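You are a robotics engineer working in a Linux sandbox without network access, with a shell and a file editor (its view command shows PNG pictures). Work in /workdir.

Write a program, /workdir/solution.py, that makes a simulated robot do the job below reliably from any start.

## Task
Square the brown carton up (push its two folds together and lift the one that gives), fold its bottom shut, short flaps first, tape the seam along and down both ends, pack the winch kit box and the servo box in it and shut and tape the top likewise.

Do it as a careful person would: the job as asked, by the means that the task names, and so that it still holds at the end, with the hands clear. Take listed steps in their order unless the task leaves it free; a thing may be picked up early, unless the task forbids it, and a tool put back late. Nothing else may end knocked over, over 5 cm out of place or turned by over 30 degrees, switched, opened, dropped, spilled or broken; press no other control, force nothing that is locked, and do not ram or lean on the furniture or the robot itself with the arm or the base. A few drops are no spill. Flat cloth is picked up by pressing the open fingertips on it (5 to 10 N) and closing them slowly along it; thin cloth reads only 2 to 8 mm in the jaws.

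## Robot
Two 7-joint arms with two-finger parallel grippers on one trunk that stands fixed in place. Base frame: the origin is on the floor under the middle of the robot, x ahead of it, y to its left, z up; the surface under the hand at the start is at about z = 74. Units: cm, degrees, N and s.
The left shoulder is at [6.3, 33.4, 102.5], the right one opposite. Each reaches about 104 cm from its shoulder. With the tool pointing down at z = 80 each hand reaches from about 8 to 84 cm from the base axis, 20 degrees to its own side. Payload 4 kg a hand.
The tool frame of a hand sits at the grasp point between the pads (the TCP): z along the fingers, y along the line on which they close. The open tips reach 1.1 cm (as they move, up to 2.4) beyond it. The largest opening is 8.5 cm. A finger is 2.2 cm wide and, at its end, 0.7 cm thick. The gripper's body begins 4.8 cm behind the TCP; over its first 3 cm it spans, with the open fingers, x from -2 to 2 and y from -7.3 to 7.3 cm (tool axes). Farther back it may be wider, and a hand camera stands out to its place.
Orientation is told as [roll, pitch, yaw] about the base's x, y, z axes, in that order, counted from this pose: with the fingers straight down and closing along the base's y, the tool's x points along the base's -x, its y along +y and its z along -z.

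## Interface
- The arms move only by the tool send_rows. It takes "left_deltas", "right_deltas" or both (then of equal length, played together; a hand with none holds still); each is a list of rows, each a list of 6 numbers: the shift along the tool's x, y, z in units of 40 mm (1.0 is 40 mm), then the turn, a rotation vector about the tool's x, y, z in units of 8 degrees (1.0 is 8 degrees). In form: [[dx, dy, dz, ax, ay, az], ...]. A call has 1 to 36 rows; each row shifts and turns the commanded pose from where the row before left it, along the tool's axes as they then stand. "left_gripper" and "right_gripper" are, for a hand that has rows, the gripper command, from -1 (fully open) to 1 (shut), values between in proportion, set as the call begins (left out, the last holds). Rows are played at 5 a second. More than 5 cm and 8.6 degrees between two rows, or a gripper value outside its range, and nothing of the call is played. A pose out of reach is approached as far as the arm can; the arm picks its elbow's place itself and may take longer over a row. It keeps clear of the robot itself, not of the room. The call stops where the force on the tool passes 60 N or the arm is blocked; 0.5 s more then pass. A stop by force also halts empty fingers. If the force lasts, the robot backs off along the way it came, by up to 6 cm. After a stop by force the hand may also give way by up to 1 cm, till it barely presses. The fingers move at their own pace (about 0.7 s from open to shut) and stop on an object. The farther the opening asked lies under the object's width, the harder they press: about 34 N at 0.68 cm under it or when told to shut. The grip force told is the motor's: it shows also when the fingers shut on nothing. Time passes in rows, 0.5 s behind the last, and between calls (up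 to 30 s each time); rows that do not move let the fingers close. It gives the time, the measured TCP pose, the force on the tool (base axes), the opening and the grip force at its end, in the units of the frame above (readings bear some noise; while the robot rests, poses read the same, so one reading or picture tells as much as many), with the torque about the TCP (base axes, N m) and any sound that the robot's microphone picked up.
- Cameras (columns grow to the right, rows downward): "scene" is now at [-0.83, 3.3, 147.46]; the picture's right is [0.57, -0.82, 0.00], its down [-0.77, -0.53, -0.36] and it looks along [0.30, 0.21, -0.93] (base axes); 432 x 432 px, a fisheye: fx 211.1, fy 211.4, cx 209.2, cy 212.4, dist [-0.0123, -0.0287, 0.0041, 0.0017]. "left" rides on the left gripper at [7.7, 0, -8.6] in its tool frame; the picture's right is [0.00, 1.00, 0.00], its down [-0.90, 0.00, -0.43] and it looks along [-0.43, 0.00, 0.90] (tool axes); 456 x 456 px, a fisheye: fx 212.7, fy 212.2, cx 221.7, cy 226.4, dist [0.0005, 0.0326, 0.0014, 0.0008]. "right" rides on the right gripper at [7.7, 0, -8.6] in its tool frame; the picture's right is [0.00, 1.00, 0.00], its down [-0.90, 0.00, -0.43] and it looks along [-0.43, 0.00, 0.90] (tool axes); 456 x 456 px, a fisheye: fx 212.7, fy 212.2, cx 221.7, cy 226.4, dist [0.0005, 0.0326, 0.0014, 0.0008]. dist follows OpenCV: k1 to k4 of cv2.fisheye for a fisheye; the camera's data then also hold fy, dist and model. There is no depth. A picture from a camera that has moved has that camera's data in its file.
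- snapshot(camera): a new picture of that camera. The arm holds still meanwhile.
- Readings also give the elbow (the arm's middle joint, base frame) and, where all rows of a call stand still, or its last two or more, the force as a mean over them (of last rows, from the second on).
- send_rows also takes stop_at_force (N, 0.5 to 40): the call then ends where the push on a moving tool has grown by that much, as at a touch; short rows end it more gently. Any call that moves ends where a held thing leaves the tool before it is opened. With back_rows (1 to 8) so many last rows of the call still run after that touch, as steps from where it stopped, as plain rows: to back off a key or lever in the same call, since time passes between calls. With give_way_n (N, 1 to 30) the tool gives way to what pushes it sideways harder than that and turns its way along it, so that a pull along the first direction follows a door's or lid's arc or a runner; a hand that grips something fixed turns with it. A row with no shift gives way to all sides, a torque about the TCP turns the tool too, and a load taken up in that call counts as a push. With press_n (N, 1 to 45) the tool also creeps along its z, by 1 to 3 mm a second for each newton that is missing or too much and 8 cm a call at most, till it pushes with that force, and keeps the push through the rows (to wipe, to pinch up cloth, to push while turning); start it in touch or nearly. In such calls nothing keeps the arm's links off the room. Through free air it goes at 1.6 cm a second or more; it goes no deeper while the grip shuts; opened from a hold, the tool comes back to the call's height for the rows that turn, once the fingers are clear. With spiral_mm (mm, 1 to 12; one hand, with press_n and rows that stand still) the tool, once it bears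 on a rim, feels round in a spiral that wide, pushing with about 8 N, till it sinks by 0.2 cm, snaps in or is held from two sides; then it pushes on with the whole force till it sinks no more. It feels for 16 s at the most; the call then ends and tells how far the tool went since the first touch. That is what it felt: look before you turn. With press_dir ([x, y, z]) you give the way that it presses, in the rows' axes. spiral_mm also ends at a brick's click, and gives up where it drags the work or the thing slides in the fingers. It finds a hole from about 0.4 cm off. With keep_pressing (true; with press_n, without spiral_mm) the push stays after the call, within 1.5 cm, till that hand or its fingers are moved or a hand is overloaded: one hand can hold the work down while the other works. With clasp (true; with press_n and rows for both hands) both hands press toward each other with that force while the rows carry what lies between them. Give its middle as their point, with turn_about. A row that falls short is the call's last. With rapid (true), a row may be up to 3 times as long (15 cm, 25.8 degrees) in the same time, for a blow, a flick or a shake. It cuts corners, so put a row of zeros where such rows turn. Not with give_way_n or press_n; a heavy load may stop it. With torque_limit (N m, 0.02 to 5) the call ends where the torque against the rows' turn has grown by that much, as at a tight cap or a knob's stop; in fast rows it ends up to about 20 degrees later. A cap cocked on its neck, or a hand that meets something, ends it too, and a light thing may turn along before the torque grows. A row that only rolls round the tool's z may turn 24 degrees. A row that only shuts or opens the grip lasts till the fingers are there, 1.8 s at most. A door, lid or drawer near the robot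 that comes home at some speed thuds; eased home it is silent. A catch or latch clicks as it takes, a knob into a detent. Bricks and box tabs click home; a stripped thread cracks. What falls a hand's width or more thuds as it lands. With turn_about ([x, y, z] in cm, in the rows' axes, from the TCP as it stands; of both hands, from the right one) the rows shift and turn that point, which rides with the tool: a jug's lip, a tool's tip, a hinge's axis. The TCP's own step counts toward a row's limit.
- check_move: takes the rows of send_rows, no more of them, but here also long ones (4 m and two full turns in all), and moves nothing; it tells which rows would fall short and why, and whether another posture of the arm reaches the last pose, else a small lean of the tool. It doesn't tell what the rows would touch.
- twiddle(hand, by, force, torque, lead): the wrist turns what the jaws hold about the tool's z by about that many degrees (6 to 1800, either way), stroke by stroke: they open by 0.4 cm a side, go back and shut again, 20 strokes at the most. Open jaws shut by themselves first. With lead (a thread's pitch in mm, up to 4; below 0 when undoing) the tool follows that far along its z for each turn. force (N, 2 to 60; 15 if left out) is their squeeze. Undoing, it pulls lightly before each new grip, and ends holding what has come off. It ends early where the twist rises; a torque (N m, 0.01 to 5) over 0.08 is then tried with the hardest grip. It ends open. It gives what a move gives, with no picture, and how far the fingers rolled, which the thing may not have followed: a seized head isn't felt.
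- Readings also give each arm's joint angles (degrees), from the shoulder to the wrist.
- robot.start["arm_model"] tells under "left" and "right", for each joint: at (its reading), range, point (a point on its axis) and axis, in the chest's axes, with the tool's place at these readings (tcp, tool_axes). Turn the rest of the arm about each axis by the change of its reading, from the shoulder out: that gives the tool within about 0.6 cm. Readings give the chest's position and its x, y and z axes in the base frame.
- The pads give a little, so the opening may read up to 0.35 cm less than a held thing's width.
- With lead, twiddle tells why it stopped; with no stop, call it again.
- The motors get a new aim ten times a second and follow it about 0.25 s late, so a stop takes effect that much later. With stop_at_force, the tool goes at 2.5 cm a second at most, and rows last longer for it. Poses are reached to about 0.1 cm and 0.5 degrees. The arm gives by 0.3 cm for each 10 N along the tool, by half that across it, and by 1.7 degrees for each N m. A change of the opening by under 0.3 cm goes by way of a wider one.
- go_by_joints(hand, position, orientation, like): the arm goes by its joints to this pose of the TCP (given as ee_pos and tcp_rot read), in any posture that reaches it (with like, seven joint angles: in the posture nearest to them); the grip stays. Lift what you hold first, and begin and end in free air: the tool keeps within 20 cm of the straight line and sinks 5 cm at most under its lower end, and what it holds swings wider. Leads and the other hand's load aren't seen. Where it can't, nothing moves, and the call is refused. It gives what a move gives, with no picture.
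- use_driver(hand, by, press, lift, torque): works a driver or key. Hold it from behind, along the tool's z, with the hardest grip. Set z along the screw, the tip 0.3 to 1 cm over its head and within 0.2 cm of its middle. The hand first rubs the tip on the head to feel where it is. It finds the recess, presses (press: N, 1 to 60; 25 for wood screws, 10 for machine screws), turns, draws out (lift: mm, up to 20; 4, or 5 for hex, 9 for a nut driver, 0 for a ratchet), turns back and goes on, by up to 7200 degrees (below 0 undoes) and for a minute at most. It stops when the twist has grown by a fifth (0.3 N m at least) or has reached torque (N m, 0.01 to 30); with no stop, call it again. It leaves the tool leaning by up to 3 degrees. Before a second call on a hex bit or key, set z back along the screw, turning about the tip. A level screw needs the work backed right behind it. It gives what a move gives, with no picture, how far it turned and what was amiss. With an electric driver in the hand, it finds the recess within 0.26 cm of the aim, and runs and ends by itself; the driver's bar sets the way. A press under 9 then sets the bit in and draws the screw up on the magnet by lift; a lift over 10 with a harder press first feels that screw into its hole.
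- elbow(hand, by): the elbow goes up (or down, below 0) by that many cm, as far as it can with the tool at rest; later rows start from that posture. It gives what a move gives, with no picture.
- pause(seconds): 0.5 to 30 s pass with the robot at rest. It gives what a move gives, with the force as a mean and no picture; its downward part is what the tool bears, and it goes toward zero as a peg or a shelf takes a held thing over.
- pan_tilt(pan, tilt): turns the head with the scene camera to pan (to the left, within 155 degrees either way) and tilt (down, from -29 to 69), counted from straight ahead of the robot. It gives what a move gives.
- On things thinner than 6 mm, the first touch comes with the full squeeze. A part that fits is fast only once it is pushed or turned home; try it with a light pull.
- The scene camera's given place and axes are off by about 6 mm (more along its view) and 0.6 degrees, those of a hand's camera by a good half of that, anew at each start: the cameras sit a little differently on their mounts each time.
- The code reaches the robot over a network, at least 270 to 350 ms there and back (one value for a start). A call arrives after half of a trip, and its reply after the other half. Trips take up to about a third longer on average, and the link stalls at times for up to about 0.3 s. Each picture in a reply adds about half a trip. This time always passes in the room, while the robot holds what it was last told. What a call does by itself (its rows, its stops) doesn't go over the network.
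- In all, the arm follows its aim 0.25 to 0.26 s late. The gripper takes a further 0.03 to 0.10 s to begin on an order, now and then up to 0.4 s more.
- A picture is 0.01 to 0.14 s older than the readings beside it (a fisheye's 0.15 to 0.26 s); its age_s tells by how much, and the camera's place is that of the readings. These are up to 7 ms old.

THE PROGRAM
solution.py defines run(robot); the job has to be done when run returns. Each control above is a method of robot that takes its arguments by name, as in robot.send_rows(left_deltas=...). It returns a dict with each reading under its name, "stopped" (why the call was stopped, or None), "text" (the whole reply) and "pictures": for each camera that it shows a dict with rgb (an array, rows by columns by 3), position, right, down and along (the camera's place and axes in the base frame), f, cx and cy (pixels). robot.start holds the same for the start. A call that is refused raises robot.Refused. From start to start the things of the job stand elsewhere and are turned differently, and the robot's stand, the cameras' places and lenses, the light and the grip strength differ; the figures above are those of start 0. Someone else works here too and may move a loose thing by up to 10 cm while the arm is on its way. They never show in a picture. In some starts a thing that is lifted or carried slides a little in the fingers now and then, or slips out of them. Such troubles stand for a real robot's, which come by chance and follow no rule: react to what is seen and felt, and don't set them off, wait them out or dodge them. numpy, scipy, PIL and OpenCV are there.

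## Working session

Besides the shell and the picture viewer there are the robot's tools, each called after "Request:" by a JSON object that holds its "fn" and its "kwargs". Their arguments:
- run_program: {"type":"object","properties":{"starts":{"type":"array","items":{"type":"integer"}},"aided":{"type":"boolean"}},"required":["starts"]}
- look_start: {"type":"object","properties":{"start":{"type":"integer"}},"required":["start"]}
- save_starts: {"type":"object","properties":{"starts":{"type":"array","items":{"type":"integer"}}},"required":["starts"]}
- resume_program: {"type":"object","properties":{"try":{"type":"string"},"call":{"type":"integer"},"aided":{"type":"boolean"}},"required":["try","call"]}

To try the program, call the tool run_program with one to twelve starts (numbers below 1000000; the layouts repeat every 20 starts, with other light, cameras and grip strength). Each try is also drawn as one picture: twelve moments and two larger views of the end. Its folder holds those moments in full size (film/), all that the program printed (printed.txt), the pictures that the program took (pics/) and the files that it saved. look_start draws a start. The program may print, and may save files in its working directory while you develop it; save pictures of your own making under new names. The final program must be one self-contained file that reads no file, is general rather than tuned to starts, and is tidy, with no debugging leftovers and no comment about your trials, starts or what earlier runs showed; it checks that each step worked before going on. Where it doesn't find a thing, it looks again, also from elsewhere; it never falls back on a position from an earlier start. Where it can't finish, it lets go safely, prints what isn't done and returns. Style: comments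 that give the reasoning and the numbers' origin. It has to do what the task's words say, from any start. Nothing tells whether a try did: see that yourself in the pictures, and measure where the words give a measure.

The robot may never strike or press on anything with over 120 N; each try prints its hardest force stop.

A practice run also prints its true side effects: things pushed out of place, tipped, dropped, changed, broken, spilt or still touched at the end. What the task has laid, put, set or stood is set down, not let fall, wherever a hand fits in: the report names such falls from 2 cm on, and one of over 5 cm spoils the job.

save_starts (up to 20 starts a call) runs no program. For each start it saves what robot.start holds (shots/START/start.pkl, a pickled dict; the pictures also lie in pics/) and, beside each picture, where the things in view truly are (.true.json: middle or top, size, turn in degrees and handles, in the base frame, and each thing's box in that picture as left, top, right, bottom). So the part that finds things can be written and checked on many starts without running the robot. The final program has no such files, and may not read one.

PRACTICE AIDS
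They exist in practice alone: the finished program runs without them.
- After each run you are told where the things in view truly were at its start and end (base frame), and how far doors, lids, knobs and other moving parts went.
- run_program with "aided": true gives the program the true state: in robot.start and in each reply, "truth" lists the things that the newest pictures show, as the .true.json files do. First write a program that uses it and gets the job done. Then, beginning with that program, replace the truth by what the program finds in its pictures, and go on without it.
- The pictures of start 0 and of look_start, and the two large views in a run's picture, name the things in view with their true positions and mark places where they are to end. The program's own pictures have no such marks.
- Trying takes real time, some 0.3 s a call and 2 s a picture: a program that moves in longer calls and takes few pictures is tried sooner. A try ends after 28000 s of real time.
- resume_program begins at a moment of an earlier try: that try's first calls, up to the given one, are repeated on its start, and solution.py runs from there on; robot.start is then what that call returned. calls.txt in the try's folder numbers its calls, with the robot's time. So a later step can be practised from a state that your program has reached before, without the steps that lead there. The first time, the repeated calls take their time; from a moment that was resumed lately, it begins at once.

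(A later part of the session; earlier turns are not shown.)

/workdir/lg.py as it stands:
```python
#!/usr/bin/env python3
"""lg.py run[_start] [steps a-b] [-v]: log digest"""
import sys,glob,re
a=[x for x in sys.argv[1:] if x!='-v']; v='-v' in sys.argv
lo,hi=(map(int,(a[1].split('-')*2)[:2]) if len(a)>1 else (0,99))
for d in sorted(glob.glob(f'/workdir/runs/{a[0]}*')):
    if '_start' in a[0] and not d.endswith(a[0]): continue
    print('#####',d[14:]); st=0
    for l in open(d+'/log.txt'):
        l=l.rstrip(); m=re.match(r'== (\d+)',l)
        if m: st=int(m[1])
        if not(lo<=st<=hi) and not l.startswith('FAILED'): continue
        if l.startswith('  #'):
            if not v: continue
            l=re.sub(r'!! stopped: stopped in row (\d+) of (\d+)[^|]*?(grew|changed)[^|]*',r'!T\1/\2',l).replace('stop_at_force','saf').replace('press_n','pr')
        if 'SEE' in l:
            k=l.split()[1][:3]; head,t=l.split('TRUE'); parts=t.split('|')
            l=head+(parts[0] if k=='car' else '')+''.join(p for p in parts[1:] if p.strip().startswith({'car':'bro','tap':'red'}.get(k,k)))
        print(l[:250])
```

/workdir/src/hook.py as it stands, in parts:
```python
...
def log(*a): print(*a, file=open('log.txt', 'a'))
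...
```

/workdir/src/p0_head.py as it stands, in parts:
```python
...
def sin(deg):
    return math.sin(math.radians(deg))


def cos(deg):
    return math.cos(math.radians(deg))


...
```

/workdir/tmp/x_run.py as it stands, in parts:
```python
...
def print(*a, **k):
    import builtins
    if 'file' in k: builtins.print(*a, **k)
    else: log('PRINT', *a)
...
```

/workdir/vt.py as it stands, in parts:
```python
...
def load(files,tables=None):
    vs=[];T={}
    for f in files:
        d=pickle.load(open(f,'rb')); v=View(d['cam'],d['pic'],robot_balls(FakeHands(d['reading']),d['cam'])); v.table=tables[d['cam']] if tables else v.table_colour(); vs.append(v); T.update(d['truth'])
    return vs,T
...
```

View /workdir/tmp/a.png

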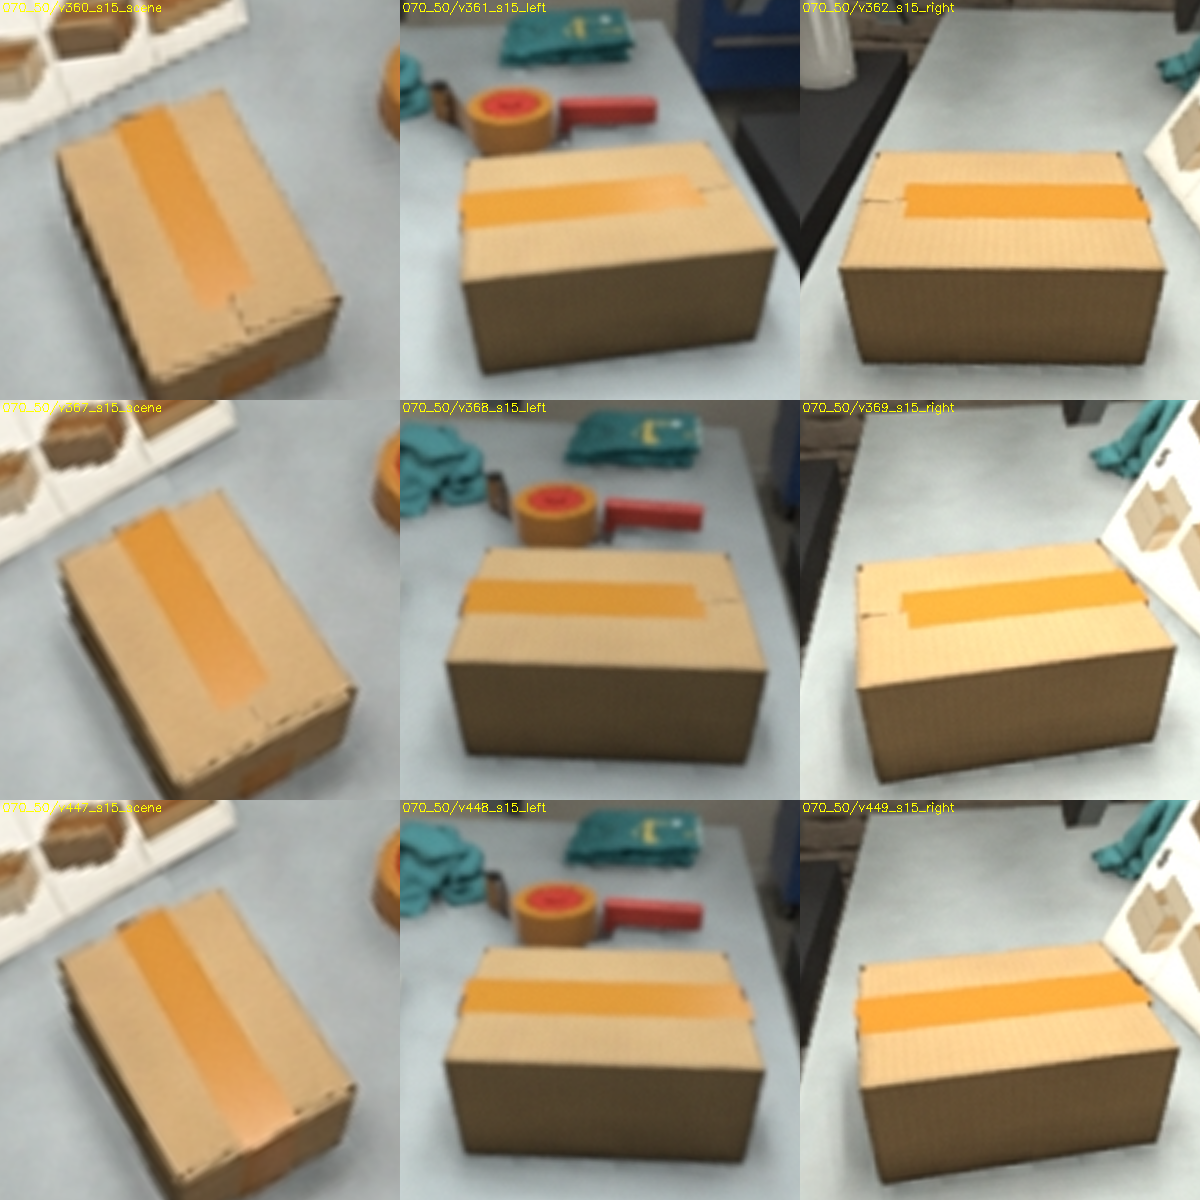

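```bash
cd /workdir && ./lg.py 070_start50 15-15 -v | cut -c1-200 | sed -n '95,150p'; for s in 40 47 58; do echo; ./lg.py 070_start$s 15-15 -v | grep -E 'pr=(8|7|5) |saf=2.5' | cut -c1-150| sed 's/q\[[^]]*\]//' | tail -15; done
```

```text
  SEE#395 carton [90] 38.03,-14.31,4.7 f0.67 f0.87 t0.3   backT=90 backW=92 frontT=90 leftT=93 leftW=88 rightT=93 rightW=88  bro [38.8, -21.5, 79.2] y-176 t90 
  #396 923s send19  R[55.2,-13.6,113.1] F[-0.3,-0.1,-5.2] g2.21 q[-35,73,-51,88,-66,86,-39]
  #397 930s go_b0  L[30.6,2.7,98.3] F[0.7,-0.3,0.3] g7.0 q[77,3,24,121,6,38,-18]
  #398 931s send1  L[30.5,2.7,98.4] F[0.8,0.4,0.7] g8.01 q[77,2,23,121,6,38,-17]
  #399 look backT=90 backW=92 frontT=90 leftT=93 leftW=88 rightT=93 rightW=88 | bro [38.8, -21.5, 79.2] y-176 t90
  SEE#400 carton [90] 38.30,-14.26,4.4 f0.79 f0.90 t0.2   backT=90 backW=92 frontT=90 leftT=93 leftW=88 rightT=93 rightW=88  bro [38.8, -21.5, 79.2] y-176 t90 
  #401 935s send7  L[32.0,-15.3,92.2] F[0.6,0.2,0.3] g8.01 q[79,28,19,98,-1,36,-23]
  #402 939s send15 saf=14 L[32.1,-15.2,86.3] F[-0.1,0.7,0.2] g8.01 q[78,33,17,103,-2,26,-23]
  #403 940s send4 pr=14 keep_pressing=True L[32.1,-15.3,85.9] F[-1.9,4.0,13.9] g8.16 q[78,34,17,103,-2,26,-23]
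  SWAP 0.09
  #405 944s send9  R[53.7,-13.6,99.1] F[0.7,0.0,-4.1] g2.21 q[-33,87,-45,84,-57,88,-30]
  #406 946s send14 saf=2.5 R[52.5,-13.6,99.2] F[0.8,0.8,-3.4] g2.21 q[-34,86,-45,86,-57,87,-28] !! stopped in row 7 (right hand): the force on the tool changed by as much as was asked; the commanded p
  #407 949s send14 pr=7 R[51.7,-13.8,99.2] F[7.3,1.3,-3.2] g2.21 q[-34,87,-45,87,-56,87,-26] !! heard: rip
  #408 951s send4 pr=7 R[52.1,-13.8,99.9] F[7.2,-0.5,-4.5] g2.24 q[-35,86,-45,88,-57,87,-28] !! heard: rip
  #409 954s send10 pr=7 R[52.3,-13.8,103.6] F[6.5,0.6,-3.6] g2.24 q[-35,82,-46,90,-60,86,-30] !! heard: rip
  #410 956s send6  R[52.0,-13.7,106.3] F[1.0,-0.4,-3.6] g2.18 q[-36,78,-47,93,-62,85,-32] !! heard: rip
  #411 958s send7  R[48.9,-14.1,106.4] F[0.2,-0.1,-3.9] g2.18 q[-38,78,-48,96,-59,85,-25]
  #412 960s send14 saf=2.5 R[48.9,-14.0,105.2] F[0.2,0.1,-2.7] g2.18 q[-37,79,-47,96,-58,86,-24] !! stopped in row 7 (right hand): the force on the tool changed by as much as was asked; the commanded 
  #413 964s send14 pr=8 R[48.8,-14.0,105.2] F[0.2,-1.0,2.4] g2.18 q[-37,79,-47,96,-58,86,-24]
  #414 967s send10 pr=8 R[43.4,-14.5,105.1] F[1.5,0.2,4.5] g2.18 q[-41,78,-46,106,-57,83,-17] !! heard: rip, rip
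  #415 968s send1  L[32.1,-15.4,85.7] F[-2.7,2.0,11.8] g8.63 q[77,34,16,103,-3,26,-22]
  #416 970s send4  L[32.2,-15.3,86.2] F[-0.1,-1.2,2.4] g8.5 q[77,34,16,103,-2,26,-22] !! stopped in row 3 (left hand): the held thing left the tool; the commanded pose is now the measured one
  #417 971s send4  L[32.0,-15.2,90.8] F[-0.6,0.0,-1.0] g8.5 q[79,29,18,100,-1,33,-23]
  #418 975s send15  L[37.6,-8.7,87.5] F[0.1,0.5,0.7] g7.04 q[10,37,-41,115,-9,10,55]
  #419 978s send7 pr=14 keep_pressing=True L[37.7,-8.7,86.3] F[-1.3,3.9,13.9] g7.17 q[10,39,-40,116,-8,8,55]
  #420 980s send6 pr=8 R[43.3,-14.5,105.1] F[0.8,-0.1,4.3] g2.18 q[-41,78,-46,106,-57,84,-17]
  #421 982s send10 pr=8 R[37.8,-14.9,105.1] F[1.3,-0.2,3.8] g2.18 q[-44,78,-44,116,-55,81,-10] !! heard: rip, rip
  #422 985s send10 pr=8 R[32.4,-15.3,105.1] F[1.3,-0.5,4.0] g2.18 q[-48,78,-42,125,-52,78,-2] !! heard: rip, rip
  #423 988s send10 pr=8 R[26.8,-15.9,105.1] F[-0.4,-0.5,4.1] g2.18 q[-51,78,-39,133,-48,74,4] !! heard: rip
  #424 990s send2  R[26.8,-15.8,105.7] F[-0.1,-0.3,-4.7] g2.18 q[-51,77,-40,133,-49,74,4]
  #425 check right hand would fall short: row 12, 14, 15 (row 12: the arm would meet the robot's body; short by 0.3 cm and 1.0 degrees; no clear posture reaches the last pose from here; it does with t
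  #426 check every row is in reach
  #427 994s send16  R[10.0,-17.2,95.4] F[0.2,-0.3,-3.3] g2.18 q[-58,87,-35,140,-13,55,38]
  #428 996s send14 saf=2.5 R[10.3,-17.2,95.4] F[0.1,0.2,-3.8] g2.18 q[-58,86,-36,140,-13,55,38] !! stopped in row 4 (right hand): the force on the tool changed by as much as was asked; the commanded p
  #429 999s send14 pr=7 R[10.6,-17.2,95.6] F[-7.1,-1.2,-1.1] g2.18 q[-57,86,-36,139,-14,56,37] !! heard: rip
  #430 1002s send8 pr=7 R[10.6,-17.2,92.6] F[-6.7,-1.2,-1.8] g2.18 q[-57,90,-33,136,-11,55,39] !! heard: rip, rip
  #431 1003s send3 pr=7 R[10.6,-17.2,91.9] F[-5.5,0.8,-2.4] g2.18 q[-56,91,-32,136,-10,55,39]
  #432 1005s send6 pr=5 R[13.9,-16.9,95.3] F[-0.3,0.2,-4.2] g2.18 q[-56,89,-32,135,-20,60,32]
  #433 1007s send3 pr=5 R[15.5,-16.7,96.4] F[-0.1,-0.5,-3.9] g2.18 q[-54,88,-33,134,-24,63,28]
  #434 1008s send2 pr=5 R[17.0,-16.6,97.2] F[-4.8,-2.1,-3.0] g2.18 q[-53,88,-33,134,-27,65,25] !! heard: snap
  #435 1010s send7  R[14.5,-16.8,104.0] F[0.4,-0.5,-5.1] g2.18 q[-56,80,-37,144,-31,63,26]
  #436 1014s send12  R[26.2,-16.0,113.1] F[-0.9,-0.1,-4.0] g2.18 q[-53,64,-45,139,-57,80,1]
  #437 1015s send12  L[37.5,-8.7,86.7] F[-0.9,-0.1,0.7] g7.04 q[10,38,-41,116,-8,7,55] !! stopped in row 3 (left hand): the held thing left the tool; the commanded pose is now the measured one
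  #438 1018s send12  L[36.7,1.5,98.6] F[0.5,0.0,-0.1] g7.04 q[-24,22,-63,117,-15,30,64]
  #439 1024s send24  L[34.1,9.9,108.1] F[-0.7,0.5,0.4] g7.04 q[-26,0,-32,114,-43,68,-79]
  #440 1029s send20  R[44.9,-38.7,109.6] F[-0.5,0.4,-4.0] g2.18 q[-72,63,-44,99,-51,93,3]
  #441 1032s send9  R[43.7,-38.6,89.4] F[-0.7,-0.3,-3.8] g2.18 q[-66,72,-38,88,-26,85,20]
  #442 1034s send8 saf=4 R[43.8,-38.7,85.6] F[-0.1,0.8,-1.2] g2.18 q[-65,76,-36,86,-24,84,23]
  #443 1041s send29  R[38.6,-44.5,78.1] F[0.1,3.0,9.2] g2.18 q[-24,50,-14,96,16,67,-3]
  #444 1042s send1  R[38.6,-44.5,78.1] F[0.8,0.5,-0.7] g5.56 q[-24,50,-14,96,16,67,-2]
  #445 1045s send7  R[38.4,-44.4,95.4] F[-0.4,-0.4,0.7] g5.56 q[-25,34,-16,88,11,90,2]
  #446 1048s send12  L[34.0,10.0,108.0] F[-0.3,0.3,-0.3] g7.04 q[-26,0,-32,114,-43,68,-78] R[34.1,-38.0,107.9] F[0.2,0.5,-0.2] g5.56 q[-42,12,0,101,-29,96,-44]
  #447 look backT=90 backW=92 frontT=90 leftT=93 leftW=88 rightT=93 rightW=88 | bro [39.0, -21.6, 79.2] y-176 t90
  SEE#449 carton [90] 38.16,-14.23,4.8 f0.70 f0.88 t0.4   backT=90 backW=92 frontT=90 leftT=93 rightT=93 rightW=88  bro [39.0, -21.6, 79.2] y-176 t90 
== END t=1048 backB=90 backT=90 backW=92 frontB=90 frontT=90 leftB=90 leftT=93 leftW=88 rightB=90 rightT=93 rightW=88 | bro [39.0, -21.6, 79.2] y-176 t90 | red [43.9, -43.1, 76.9] y-4 t0 | win [38.1, 
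  #450 1054s send9  L[50.8,-11.2,98.0] F[-0.1,-0.6,0.1] g8.51 q[37,65,-26,13,12,113,-83]

  #345 763s send10 pr=7 R[59.0,-11.4,103.5] F[5.8,0.4,-4.4] g2.28  !! heard: rip, rip
  #348 770s send14 saf=2.5 R[55.9,-11.6,105.2] F[0.4,0.0,-4.2] g2.19  !! stopped in row 8 (right hand): the force on the to
  #349 773s send14 pr=8 R[55.9,-11.6,105.1] F[0.2,-0.6,3.7] g2.19 
  #350 776s send10 pr=8 R[50.5,-12.2,105.1] F[0.3,0.7,3.6] g2.19  !! heard: rip, rip
  #356 789s send6 pr=8 R[50.4,-12.2,105.1] F[0.7,-0.6,3.2] g2.19 
  #357 792s send10 pr=8 R[44.9,-12.7,105.1] F[0.7,0.9,5.2] g2.19  !! heard: rip, rip
  #358 795s send10 pr=8 R[39.4,-13.3,105.1] F[0.3,0.6,4.1] g2.19  !! heard: rip, rip
  #359 798s send10 pr=8 R[33.7,-13.8,105.1] F[-1.9,-1.1,3.3] g2.19  !! heard: rip
  #363 806s send14 saf=2.5 R[16.8,-15.4,94.0] F[-0.1,0.2,-4.6] g2.19  !! heard: rip | stopped in row 5 (right hand): the fo
  #364 809s send14 pr=7 R[17.0,-15.4,94.1] F[-6.7,-2.5,-3.4] g2.19 
  #365 812s send8 pr=7 R[16.9,-15.4,91.3] F[-7.9,-1.1,-2.8] g2.19  !! heard: rip, rip
  #366 813s send3 pr=7 R[16.9,-15.4,90.4] F[-6.3,-1.6,-2.3] g2.19 
  #367 815s send7 pr=5 R[21.4,-15.0,95.1] F[-1.5,-0.2,-3.4] g2.19 
  #368 817s send3 pr=5 R[22.6,-15.0,96.1] F[-0.8,-0.4,-3.9] g2.19 
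  #369 818s send2 pr=5 R[24.4,-14.7,96.9] F[-3.0,0.2,-3.7] g2.19  !! heard: snap

  #348 804s send14 pr=7 R[58.8,-13.9,99.0] F[5.8,1.1,-4.2] g2.2  !! heard: rip
  #349 806s send5 pr=7 R[59.2,-13.9,100.0] F[7.6,0.9,-4.0] g2.25  !! heard: rip
  #350 809s send10 pr=7 R[59.4,-14.0,103.6] F[5.0,0.4,-1.1] g2.25  !! heard: rip, rip
  #353 816s send14 saf=2.5 R[56.0,-14.3,104.8] F[-0.3,0.4,-3.6] g2.19  !! stopped in row 8 (right hand): the force on the t
  #354 820s send14 pr=8 R[56.0,-14.2,104.8] F[-0.1,-0.7,2.6] g2.19 
  #355 822s send10 pr=8 R[50.3,-14.6,104.8] F[0.9,0.1,4.3] g2.19  !! heard: rip, rip
  #361 836s send6 pr=8 R[50.3,-14.6,104.8] F[0.0,-0.9,2.0] g2.19 
  #362 839s send10 pr=8 R[44.9,-15.1,104.8] F[0.8,-1.1,3.7] g2.19  !! heard: rip, rip
  #363 842s send10 pr=8 R[39.4,-15.7,104.8] F[0.5,0.2,3.3] g2.19  !! heard: rip, rip
  #364 845s send10 pr=8 R[33.8,-16.1,104.8] F[1.3,-0.3,4.2] g2.19  !! heard: rip
  #368 853s send14 saf=2.5 R[17.0,-17.6,93.6] F[0.9,-0.3,-4.7] g2.19  !! heard: rip | stopped in row 5 (right hand): the fo
  #369 856s send14 pr=7 R[17.4,-17.5,93.8] F[-6.4,-1.3,-3.7] g2.19 
  #370 859s send8 pr=7 R[17.2,-17.4,91.0] F[-8.1,-0.5,-1.7] g2.19  !! heard: rip, rip
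  #371 860s send3 pr=7 R[17.2,-17.5,90.1] F[-7.3,-0.7,-1.4] g2.19 
  #372 863s send7 pr=5 R[21.5,-17.2,94.9] F[-2.7,0.0,-3.4] g2.19  !! heard: snap, rip, snap, rip

  #343 795s send10 pr=7 R[52.5,-13.5,103.7] F[4.6,0.2,-0.9] g2.23  !! heard: rip, rip
  #346 803s send14 saf=2.5 R[49.2,-13.9,104.8] F[0.2,-0.3,-4.1] g2.2  !! stopped in row 9 (right hand): the force on the to
  #347 806s send14 pr=8 R[49.3,-14.0,104.8] F[0.7,-0.5,4.0] g2.2 
  #348 809s send10 pr=8 R[43.6,-14.4,104.8] F[0.5,0.3,3.6] g2.2  !! heard: rip, rip
  #354 822s send6 pr=8 R[43.5,-14.4,104.8] F[0.4,-1.2,2.2] g2.2 
  #355 825s send10 pr=8 R[38.2,-14.9,104.8] F[0.9,-0.1,5.3] g2.2  !! heard: rip, rip
  #356 828s send10 pr=8 R[32.6,-15.5,104.8] F[0.6,-0.5,2.2] g2.2  !! heard: rip, rip
  #357 831s send10 pr=8 R[27.1,-16.0,104.7] F[1.6,0.5,4.8] g2.2  !! heard: rip
  #361 839s send14 saf=2.5 R[9.6,-17.3,93.7] F[1.2,-0.7,-3.8] g2.2  !! heard: rip | stopped in row 3 (right hand): the forc
  #362 843s send14 pr=7 R[9.8,-17.4,93.8] F[-6.4,-1.5,-3.3] g2.2 
  #363 845s send8 pr=7 R[9.7,-17.5,91.0] F[-7.8,-1.4,-1.7] g2.2  !! heard: rip, rip
  #364 847s send3 pr=7 R[9.8,-17.5,90.0] F[-6.6,0.4,-2.1] g2.2  !! heard: snap, rip
  #365 849s send7 pr=5 R[14.3,-17.0,94.6] F[-1.3,0.2,-4.3] g2.2 
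  #366 850s send3 pr=5 R[15.4,-17.0,95.6] F[0.0,-0.4,-4.2] g2.2 
  #367 852s send2 pr=5 R[17.1,-16.9,96.5] F[-3.8,-1.0,-3.8] g2.2  !! heard: snap
```

```bash
cd /workdir && python3 -c "
import pickle
for f in ['v305_s15_right','v318_s15_right','v404_s15_right']:
    d=pickle.load(open('runs/070_start50/'+f+'.pkl','rb'))
    for k,v in d['truth'].items():
        if k in('red tape gun','brown carton') or 'gun' in k: print(k,v)
    print(d['reading']['right_ee_pos'],d['reading']['right_tcp_rot'])
"; cat vt.py | head -40; cat tmp/x_drop2.py
```

```text
brown carton {'name': 'brown carton', 'centre': [39.0, -21.7, 79.2], 'size': [22.0, 10.1, 0.4], 'yaw': -175.0, 'tilt': 90, 'foot_top_z': [74.2, 84.3]}
red tape gun {'name': 'red tape gun', 'centre': [43.5, -43.3, 76.9], 'size': [30.7, 12.5, 5.8], 'yaw': -4.0, 'tilt': 0, 'foot_top_z': [74.0, 79.8], 'handles': [[34.1, -44.4, 76.9]]}
[38.44, -44.68, 77.51] [0.2, -30.2, 176.5]
brown carton {'name': 'brown carton', 'centre': [38.6, -21.5, 79.2], 'size': [22.0, 10.1, 0.4], 'yaw': -176.0, 'tilt': 90, 'foot_top_z': [74.2, 84.3]}
red tape gun {'name': 'red tape gun', 'centre': [56.9, -12.8, 108.3], 'size': [30.7, 12.5, 5.8], 'yaw': -1.0, 'tilt': 90, 'foot_top_z': [92.6, 124.1], 'handles': [[54.5, -13.0, 117.5]]}
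[54.88, -13.59, 113.17] [-171.8, -59.6, -91.0]
brown carton {'name': 'brown carton', 'centre': [38.8, -21.5, 79.2], 'size': [22.0, 10.1, 0.4], 'yaw': -176.0, 'tilt': 90, 'foot_top_z': [74.2, 84.3]}
red tape gun {'name': 'red tape gun', 'centre': [57.1, -12.5, 108.2], 'size': [30.7, 12.5, 5.8], 'yaw': -29.0, 'tilt': 88, 'foot_top_z': [92.4, 124.0], 'handles': [[54.8, -12.3, 117.4]]}
[55.16, -13.59, 113.11] [-172.1, -59.8, -92.2]
"""offline vision test helpers"""
import sys,pickle,glob,time,types
import numpy as np,cv2
from PIL import Image
src=''.join(open(f).read() for f in sorted(glob.glob('/workdir/src/p[0-9]*.py')))+open('/workdir/src/hook.py').read()
exec(compile(src,'sol','exec'))
class FakeHands(Hands):
    def __init__(s,reading): s.reading=reading; s.arm={h:Arm(ARM0,h) for h in BOTH}
def load(files,tables=None):
    vs=[];T={}
    for f in files:
        d=pickle.load(open(f,'rb')); v=View(d['cam'],d['pic'],robot_balls(FakeHands(d['reading']),d['cam'])); v.table=tables[d['cam']] if tables else v.table_colour(); vs.append(v); T.update(d['truth'])
    return vs,T
PAL=np.array([[255,0,255],[128,128,128],[255,255,255],[80,80,80],[30,30,30],[200,140,60],[255,0,0],[0,200,0],[0,0,255],[0,180,180]],np.uint8)
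def cls(v): return PAL[colour_classes(v.rgb,v.table)*v.clear]
def draw(v,shape,place,im=None):
    im=v.rgb.copy() if im is None else im; P=standing_at(place)
    for _,faces in shape.parts:
        for f in faces:
            pts=hullpts(v,f@P.R.T+P.p)
            cv2.polylines(im,[np.rint(v.project(pts)*16).astype(np.int32)],True,(255,0,255),1,cv2.LINE_AA,4)
    return im
def sheet(ims,cols,out='/workdir/tmp/a.png',s=440):
    ims=[cv2.resize(i,(s,s),interpolation=cv2.INTER_AREA) for i in ims]
    while len(ims)%cols: ims.append(ims[0]*0)
    Image.fromarray(np.vstack([np.hstack(ims[i:i+cols]) for i in range(0,len(ims),cols)])).save(out)
def flat_truth(T):
    t=T['brown carton inside']; yaw=t['yaw']; ef=heading(yaw+90); el=np.cross(Z,ef); c=vec(*t['top'])+ef*4.5-el*7.5
    return Place(c[0],c[1],yaw)
def tp(t): return Place(*t['centre'][:2],t['yaw'])
def err(p,t,per=360): return f"{p.x-t.x:5.2f} {p.y-t.y:5.2f} {wrap(p.yaw-t.yaw,per):5.1f}"
def views(d,files):
    sts=sorted(glob.glob(d+'/state*.pkl'))
    vs,T=load(files)
    return vs,T
def gun_pose(t):
    c=np.array(t['centre']); h=np.array(t['handles'][0])
    def R(v): return gun_axes(*v)
    def cost(v):
        r=R(v); return np.sum((r@vec(-9.3,-1.7,0)-(h-c))**2)+((math.degrees(math.acos(np.clip(r[2,2],-1,1)))-t['tilt'])/6)**2+(wrap(v[0]-t['yaw'])/6*math.hypot(r[0,0],r[1,0]))**2
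def gun_pose(t):
    c=np.array(t['centre']); h=np.array(t['handles'][0])
    def R(v): return gun_axes(*v)
    def cost(v):
        r=R(v); return np.sum((r@vec(-9.3,-1.7,0)-(h-c))**2)+((math.degrees(math.acos(np.clip(r[2,2],-1,1)))-t['tilt'])/6)**2+(wrap(v[0]-t['yaw'])/6*math.hypot(r[0,0],r[1,0]))**2
    b=min((minimize(cost,[t['yaw'],0,ro],method='Nelder-Mead') for ro in (0,90,180,-90)),key=lambda m:m.fun)
    return Pose(c-R(b.x)@vec(0,0,2.9),R(b.x)),b.x,b.fun
def run(robot):
    r = Spy(robot); r.verbose = False
    job = Job(r); H = job.hands
    job.survey(); job.carton = job.bench._replace(yaw=6)
    rng = np.random.default_rng(int(abs(job.gun.x * 1000)))
    f0 = Sight.gun_at_rest; cnt = [0]
    def spy(s):
        P, a, f = gun_pose(r.truth['red tape gun']); cnt[0] += 1; r.tag = f'f{cnt[0]}'
        try: G = f0(s)
        finally: log('  TRUE', r.truth['red tape gun']['centre'], a, 'EST', round(s.q[0], 2), s.q[1], 't', r.last['time_s'])
        log('  tail err', G.p + G.R @ TAIL - P.p - P.R @ TAIL)
        return G
    Sight.gun_at_rest = spy
    for m in ('swing_gun_home', 'carry_gun_home'):
        def wr(f, m=m):
            def g(*a): log('  ', m, a[1:]); r.verbose = True; f(*a); r.verbose = False
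            return g
        setattr(job, m, wr(getattr(job, m)))
    for k in range(2):
        r.tag = 'x'
        steer = job.steer; calls = []
        def fake(poses, *a, **kw):
            calls.append(poses)
            if len(calls) == 1: return steer(poses, *a, **kw)
        job.steer = fake
        try: job.take_gun()
        except Trouble as e: log('TROUBLE take', e); return
        job.steer = steer
        path = job.gun_path(calls[1], 3.0, 6.0)
        n = int(rng.integers(1, len(path) + 1))
        H.play({RIGHT: path[:n]})
        z = held_gun(H.pose(RIGHT)).p[2] - TABLE
        H.loaded.clear(); H.jaws({RIGHT: 6}); job.withdraw({RIGHT: -4 * H.pose(RIGHT).R[:, 2]})
        log(k, f'DROP row {n}/{len(path)} roller z {z:.0f}', 'home', job.gun_home); cnt[0] += 1; r.tag = f'f{cnt[0]}'
        for job.tries in range(2):
            try:
                if job.tries: job.let_go()
                job.fetch_gun(); log('  FETCHED'); break
            except Trouble as e: log('TROUBLE', e); r.verbose = False
        else: return
        job.tries = 0
```

```bash
cd /workdir && cat > tmp/lat.py <<'E'
import sys,glob,re,math,numpy as np
for d in sorted(sum((glob.glob(f'/workdir/runs/{a}*') for a in sys.argv[1:]),[])):
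    st=0; out={}
    for l in open(d+'/log.txt'):
        m=re.match(r'== (\d+)',l)
        if m: st=int(m[1])
        m=re.match(r'  SEE#(\d+) carton \[(\w+)\] ([-\d.]+),([-\d.]+),([-\d.]+).*bro \[([-\d.]+), ([-\d.]+), [-\d.]+\] y([-\d]+)',l)
        if m and st in(5,6,14,15):
            x,y,yaw,tx,ty,tyaw=map(float,m.groups()[2:]); tyaw=(tyaw+90)%180-90
            n=np.array([-math.sin(math.radians(tyaw)),math.cos(math.radians(tyaw))])
            sg=1 if (np.array([x-tx,y-ty])@n)>0 else -1
            c=np.array([tx,ty])+sg*7.675*n
            e=np.array([x,y])-c; dy=math.radians(yaw-tyaw)*11
            out.setdefault(st>10,[]).append(f'{st}[{m[2]}] {e@n-dy:+.1f}/{e@n+dy:+.1f} (c{c[1]:.1f} y{tyaw:.0f})')
    for k,v in out.items(): print(d[14:].replace('_start','_'),' | '.join(v[1:6]))
E
python3 tmp/lat.py 064 066 070
```

```text
064_15 5[45] +0.2/+0.2 (c-13.3 y5) | 6[90] -0.0/-0.3 (c-13.3 y5) | 6[90] +0.2/+0.3 (c-13.3 y6)
064_15 14[45] +0.2/+0.5 (c-14.0 y7) | 15[45] +0.0/+0.5 (c-14.0 y7) | 15[90] +0.0/-0.2 (c-14.0 y7) | 15[90] -0.0/+0.5 (c-14.0 y7) | 15[90] -0.1/+0.4 (c-14.0 y7)
064_26 5[45] +0.3/-0.0 (c-13.5 y6) | 6[90] +0.1/-0.3 (c-13.5 y6) | 6[90] +0.3/+0.0 (c-13.7 y6)
064_26 14[45] +0.1/+0.2 (c-13.9 y6) | 15[45] +0.1/+0.1 (c-13.9 y6) | 15[90] +0.1/-0.2 (c-13.9 y6) | 15[90] -0.0/+0.3 (c-13.9 y6) | 15[90] +0.1/+0.0 (c-13.9 y6)
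064_34 5[45] +0.4/+0.0 (c-13.6 y5) | 6[90] +0.2/-0.3 (c-13.6 y5) | 6[90] +0.1/+0.1 (c-13.7 y6)
064_34 14[45] -0.2/+0.3 (c-13.8 y4) | 15[45] -0.3/+0.1 (c-13.8 y4) | 15[90] +0.2/-0.2 (c-13.8 y4) | 15[90] -0.3/+0.4 (c-13.8 y4) | 15[90] -0.3/+0.4 (c-13.8 y4)
064_4 5[45] +0.5/-0.0 (c-13.7 y5) | 6[90] -0.3/-0.3 (c-13.7 y5) | 6[90] +0.5/-0.2 (c-13.7 y6)
070_40 5[45] +0.5/-0.0 (c-12.5 y5) | 6[45] -0.2/-0.1 (c-12.5 y5) | 6[90] +0.2/-0.4 (c-12.5 y5) | 6[90] +0.2/+0.1 (c-12.5 y6)
070_40 14[45] -0.1/+0.3 (c-12.0 y5) | 15[45] -0.2/-0.1 (c-12.0 y5) | 15[90] -0.1/-0.2 (c-12.0 y5) | 15[90] -0.0/+0.1 (c-12.1 y5)
070_47 5[45] +0.2/-0.2 (c-14.0 y5) | 6[45] -0.3/-0.2 (c-14.0 y5) | 6[90] -0.2/-0.2 (c-14.0 y5) | 6[90] +0.4/-0.3 (c-14.1 y6)
070_47 14[45] -0.0/+0.0 (c-14.3 y5) | 15[90] -0.2/-0.3 (c-14.3 y5) | 15[90] +0.0/-0.4 (c-14.3 y5) | 15[90] -0.2/+0.3 (c-14.3 y5)
070_50 5[45] +0.1/-0.1 (c-13.9 y6) | 6[45] -0.7/+0.2 (c-13.9 y6) | 6[90] -0.3/-0.4 (c-13.9 y6) | 6[90] -0.1/-0.2 (c-13.8 y8)
070_50 14[45] -0.3/+0.0 (c-14.1 y5) | 15[90] -0.7/-0.3 (c-14.1 y5) | 15[90] -0.3/-0.3 (c-14.1 y5) | 15[90] -0.2/+0.0 (c-13.8 y4) | 15[90] -0.3/+0.1 (c-13.8 y4)
070_58 5[45] -0.1/-0.2 (c-14.1 y6) | 6[90] -0.2/-0.5 (c-14.1 y6) | 6[90] -0.2/-0.1 (c-14.3 y7)
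070_58 14[45] -0.2/+0.0 (c-14.2 y5) | 15[45] -0.2/-0.2 (c-14.2 y5) | 15[90] -0.0/-0.3 (c-14.2 y5) | 15[90] -0.2/-0.1 (c-14.2 y5)
```

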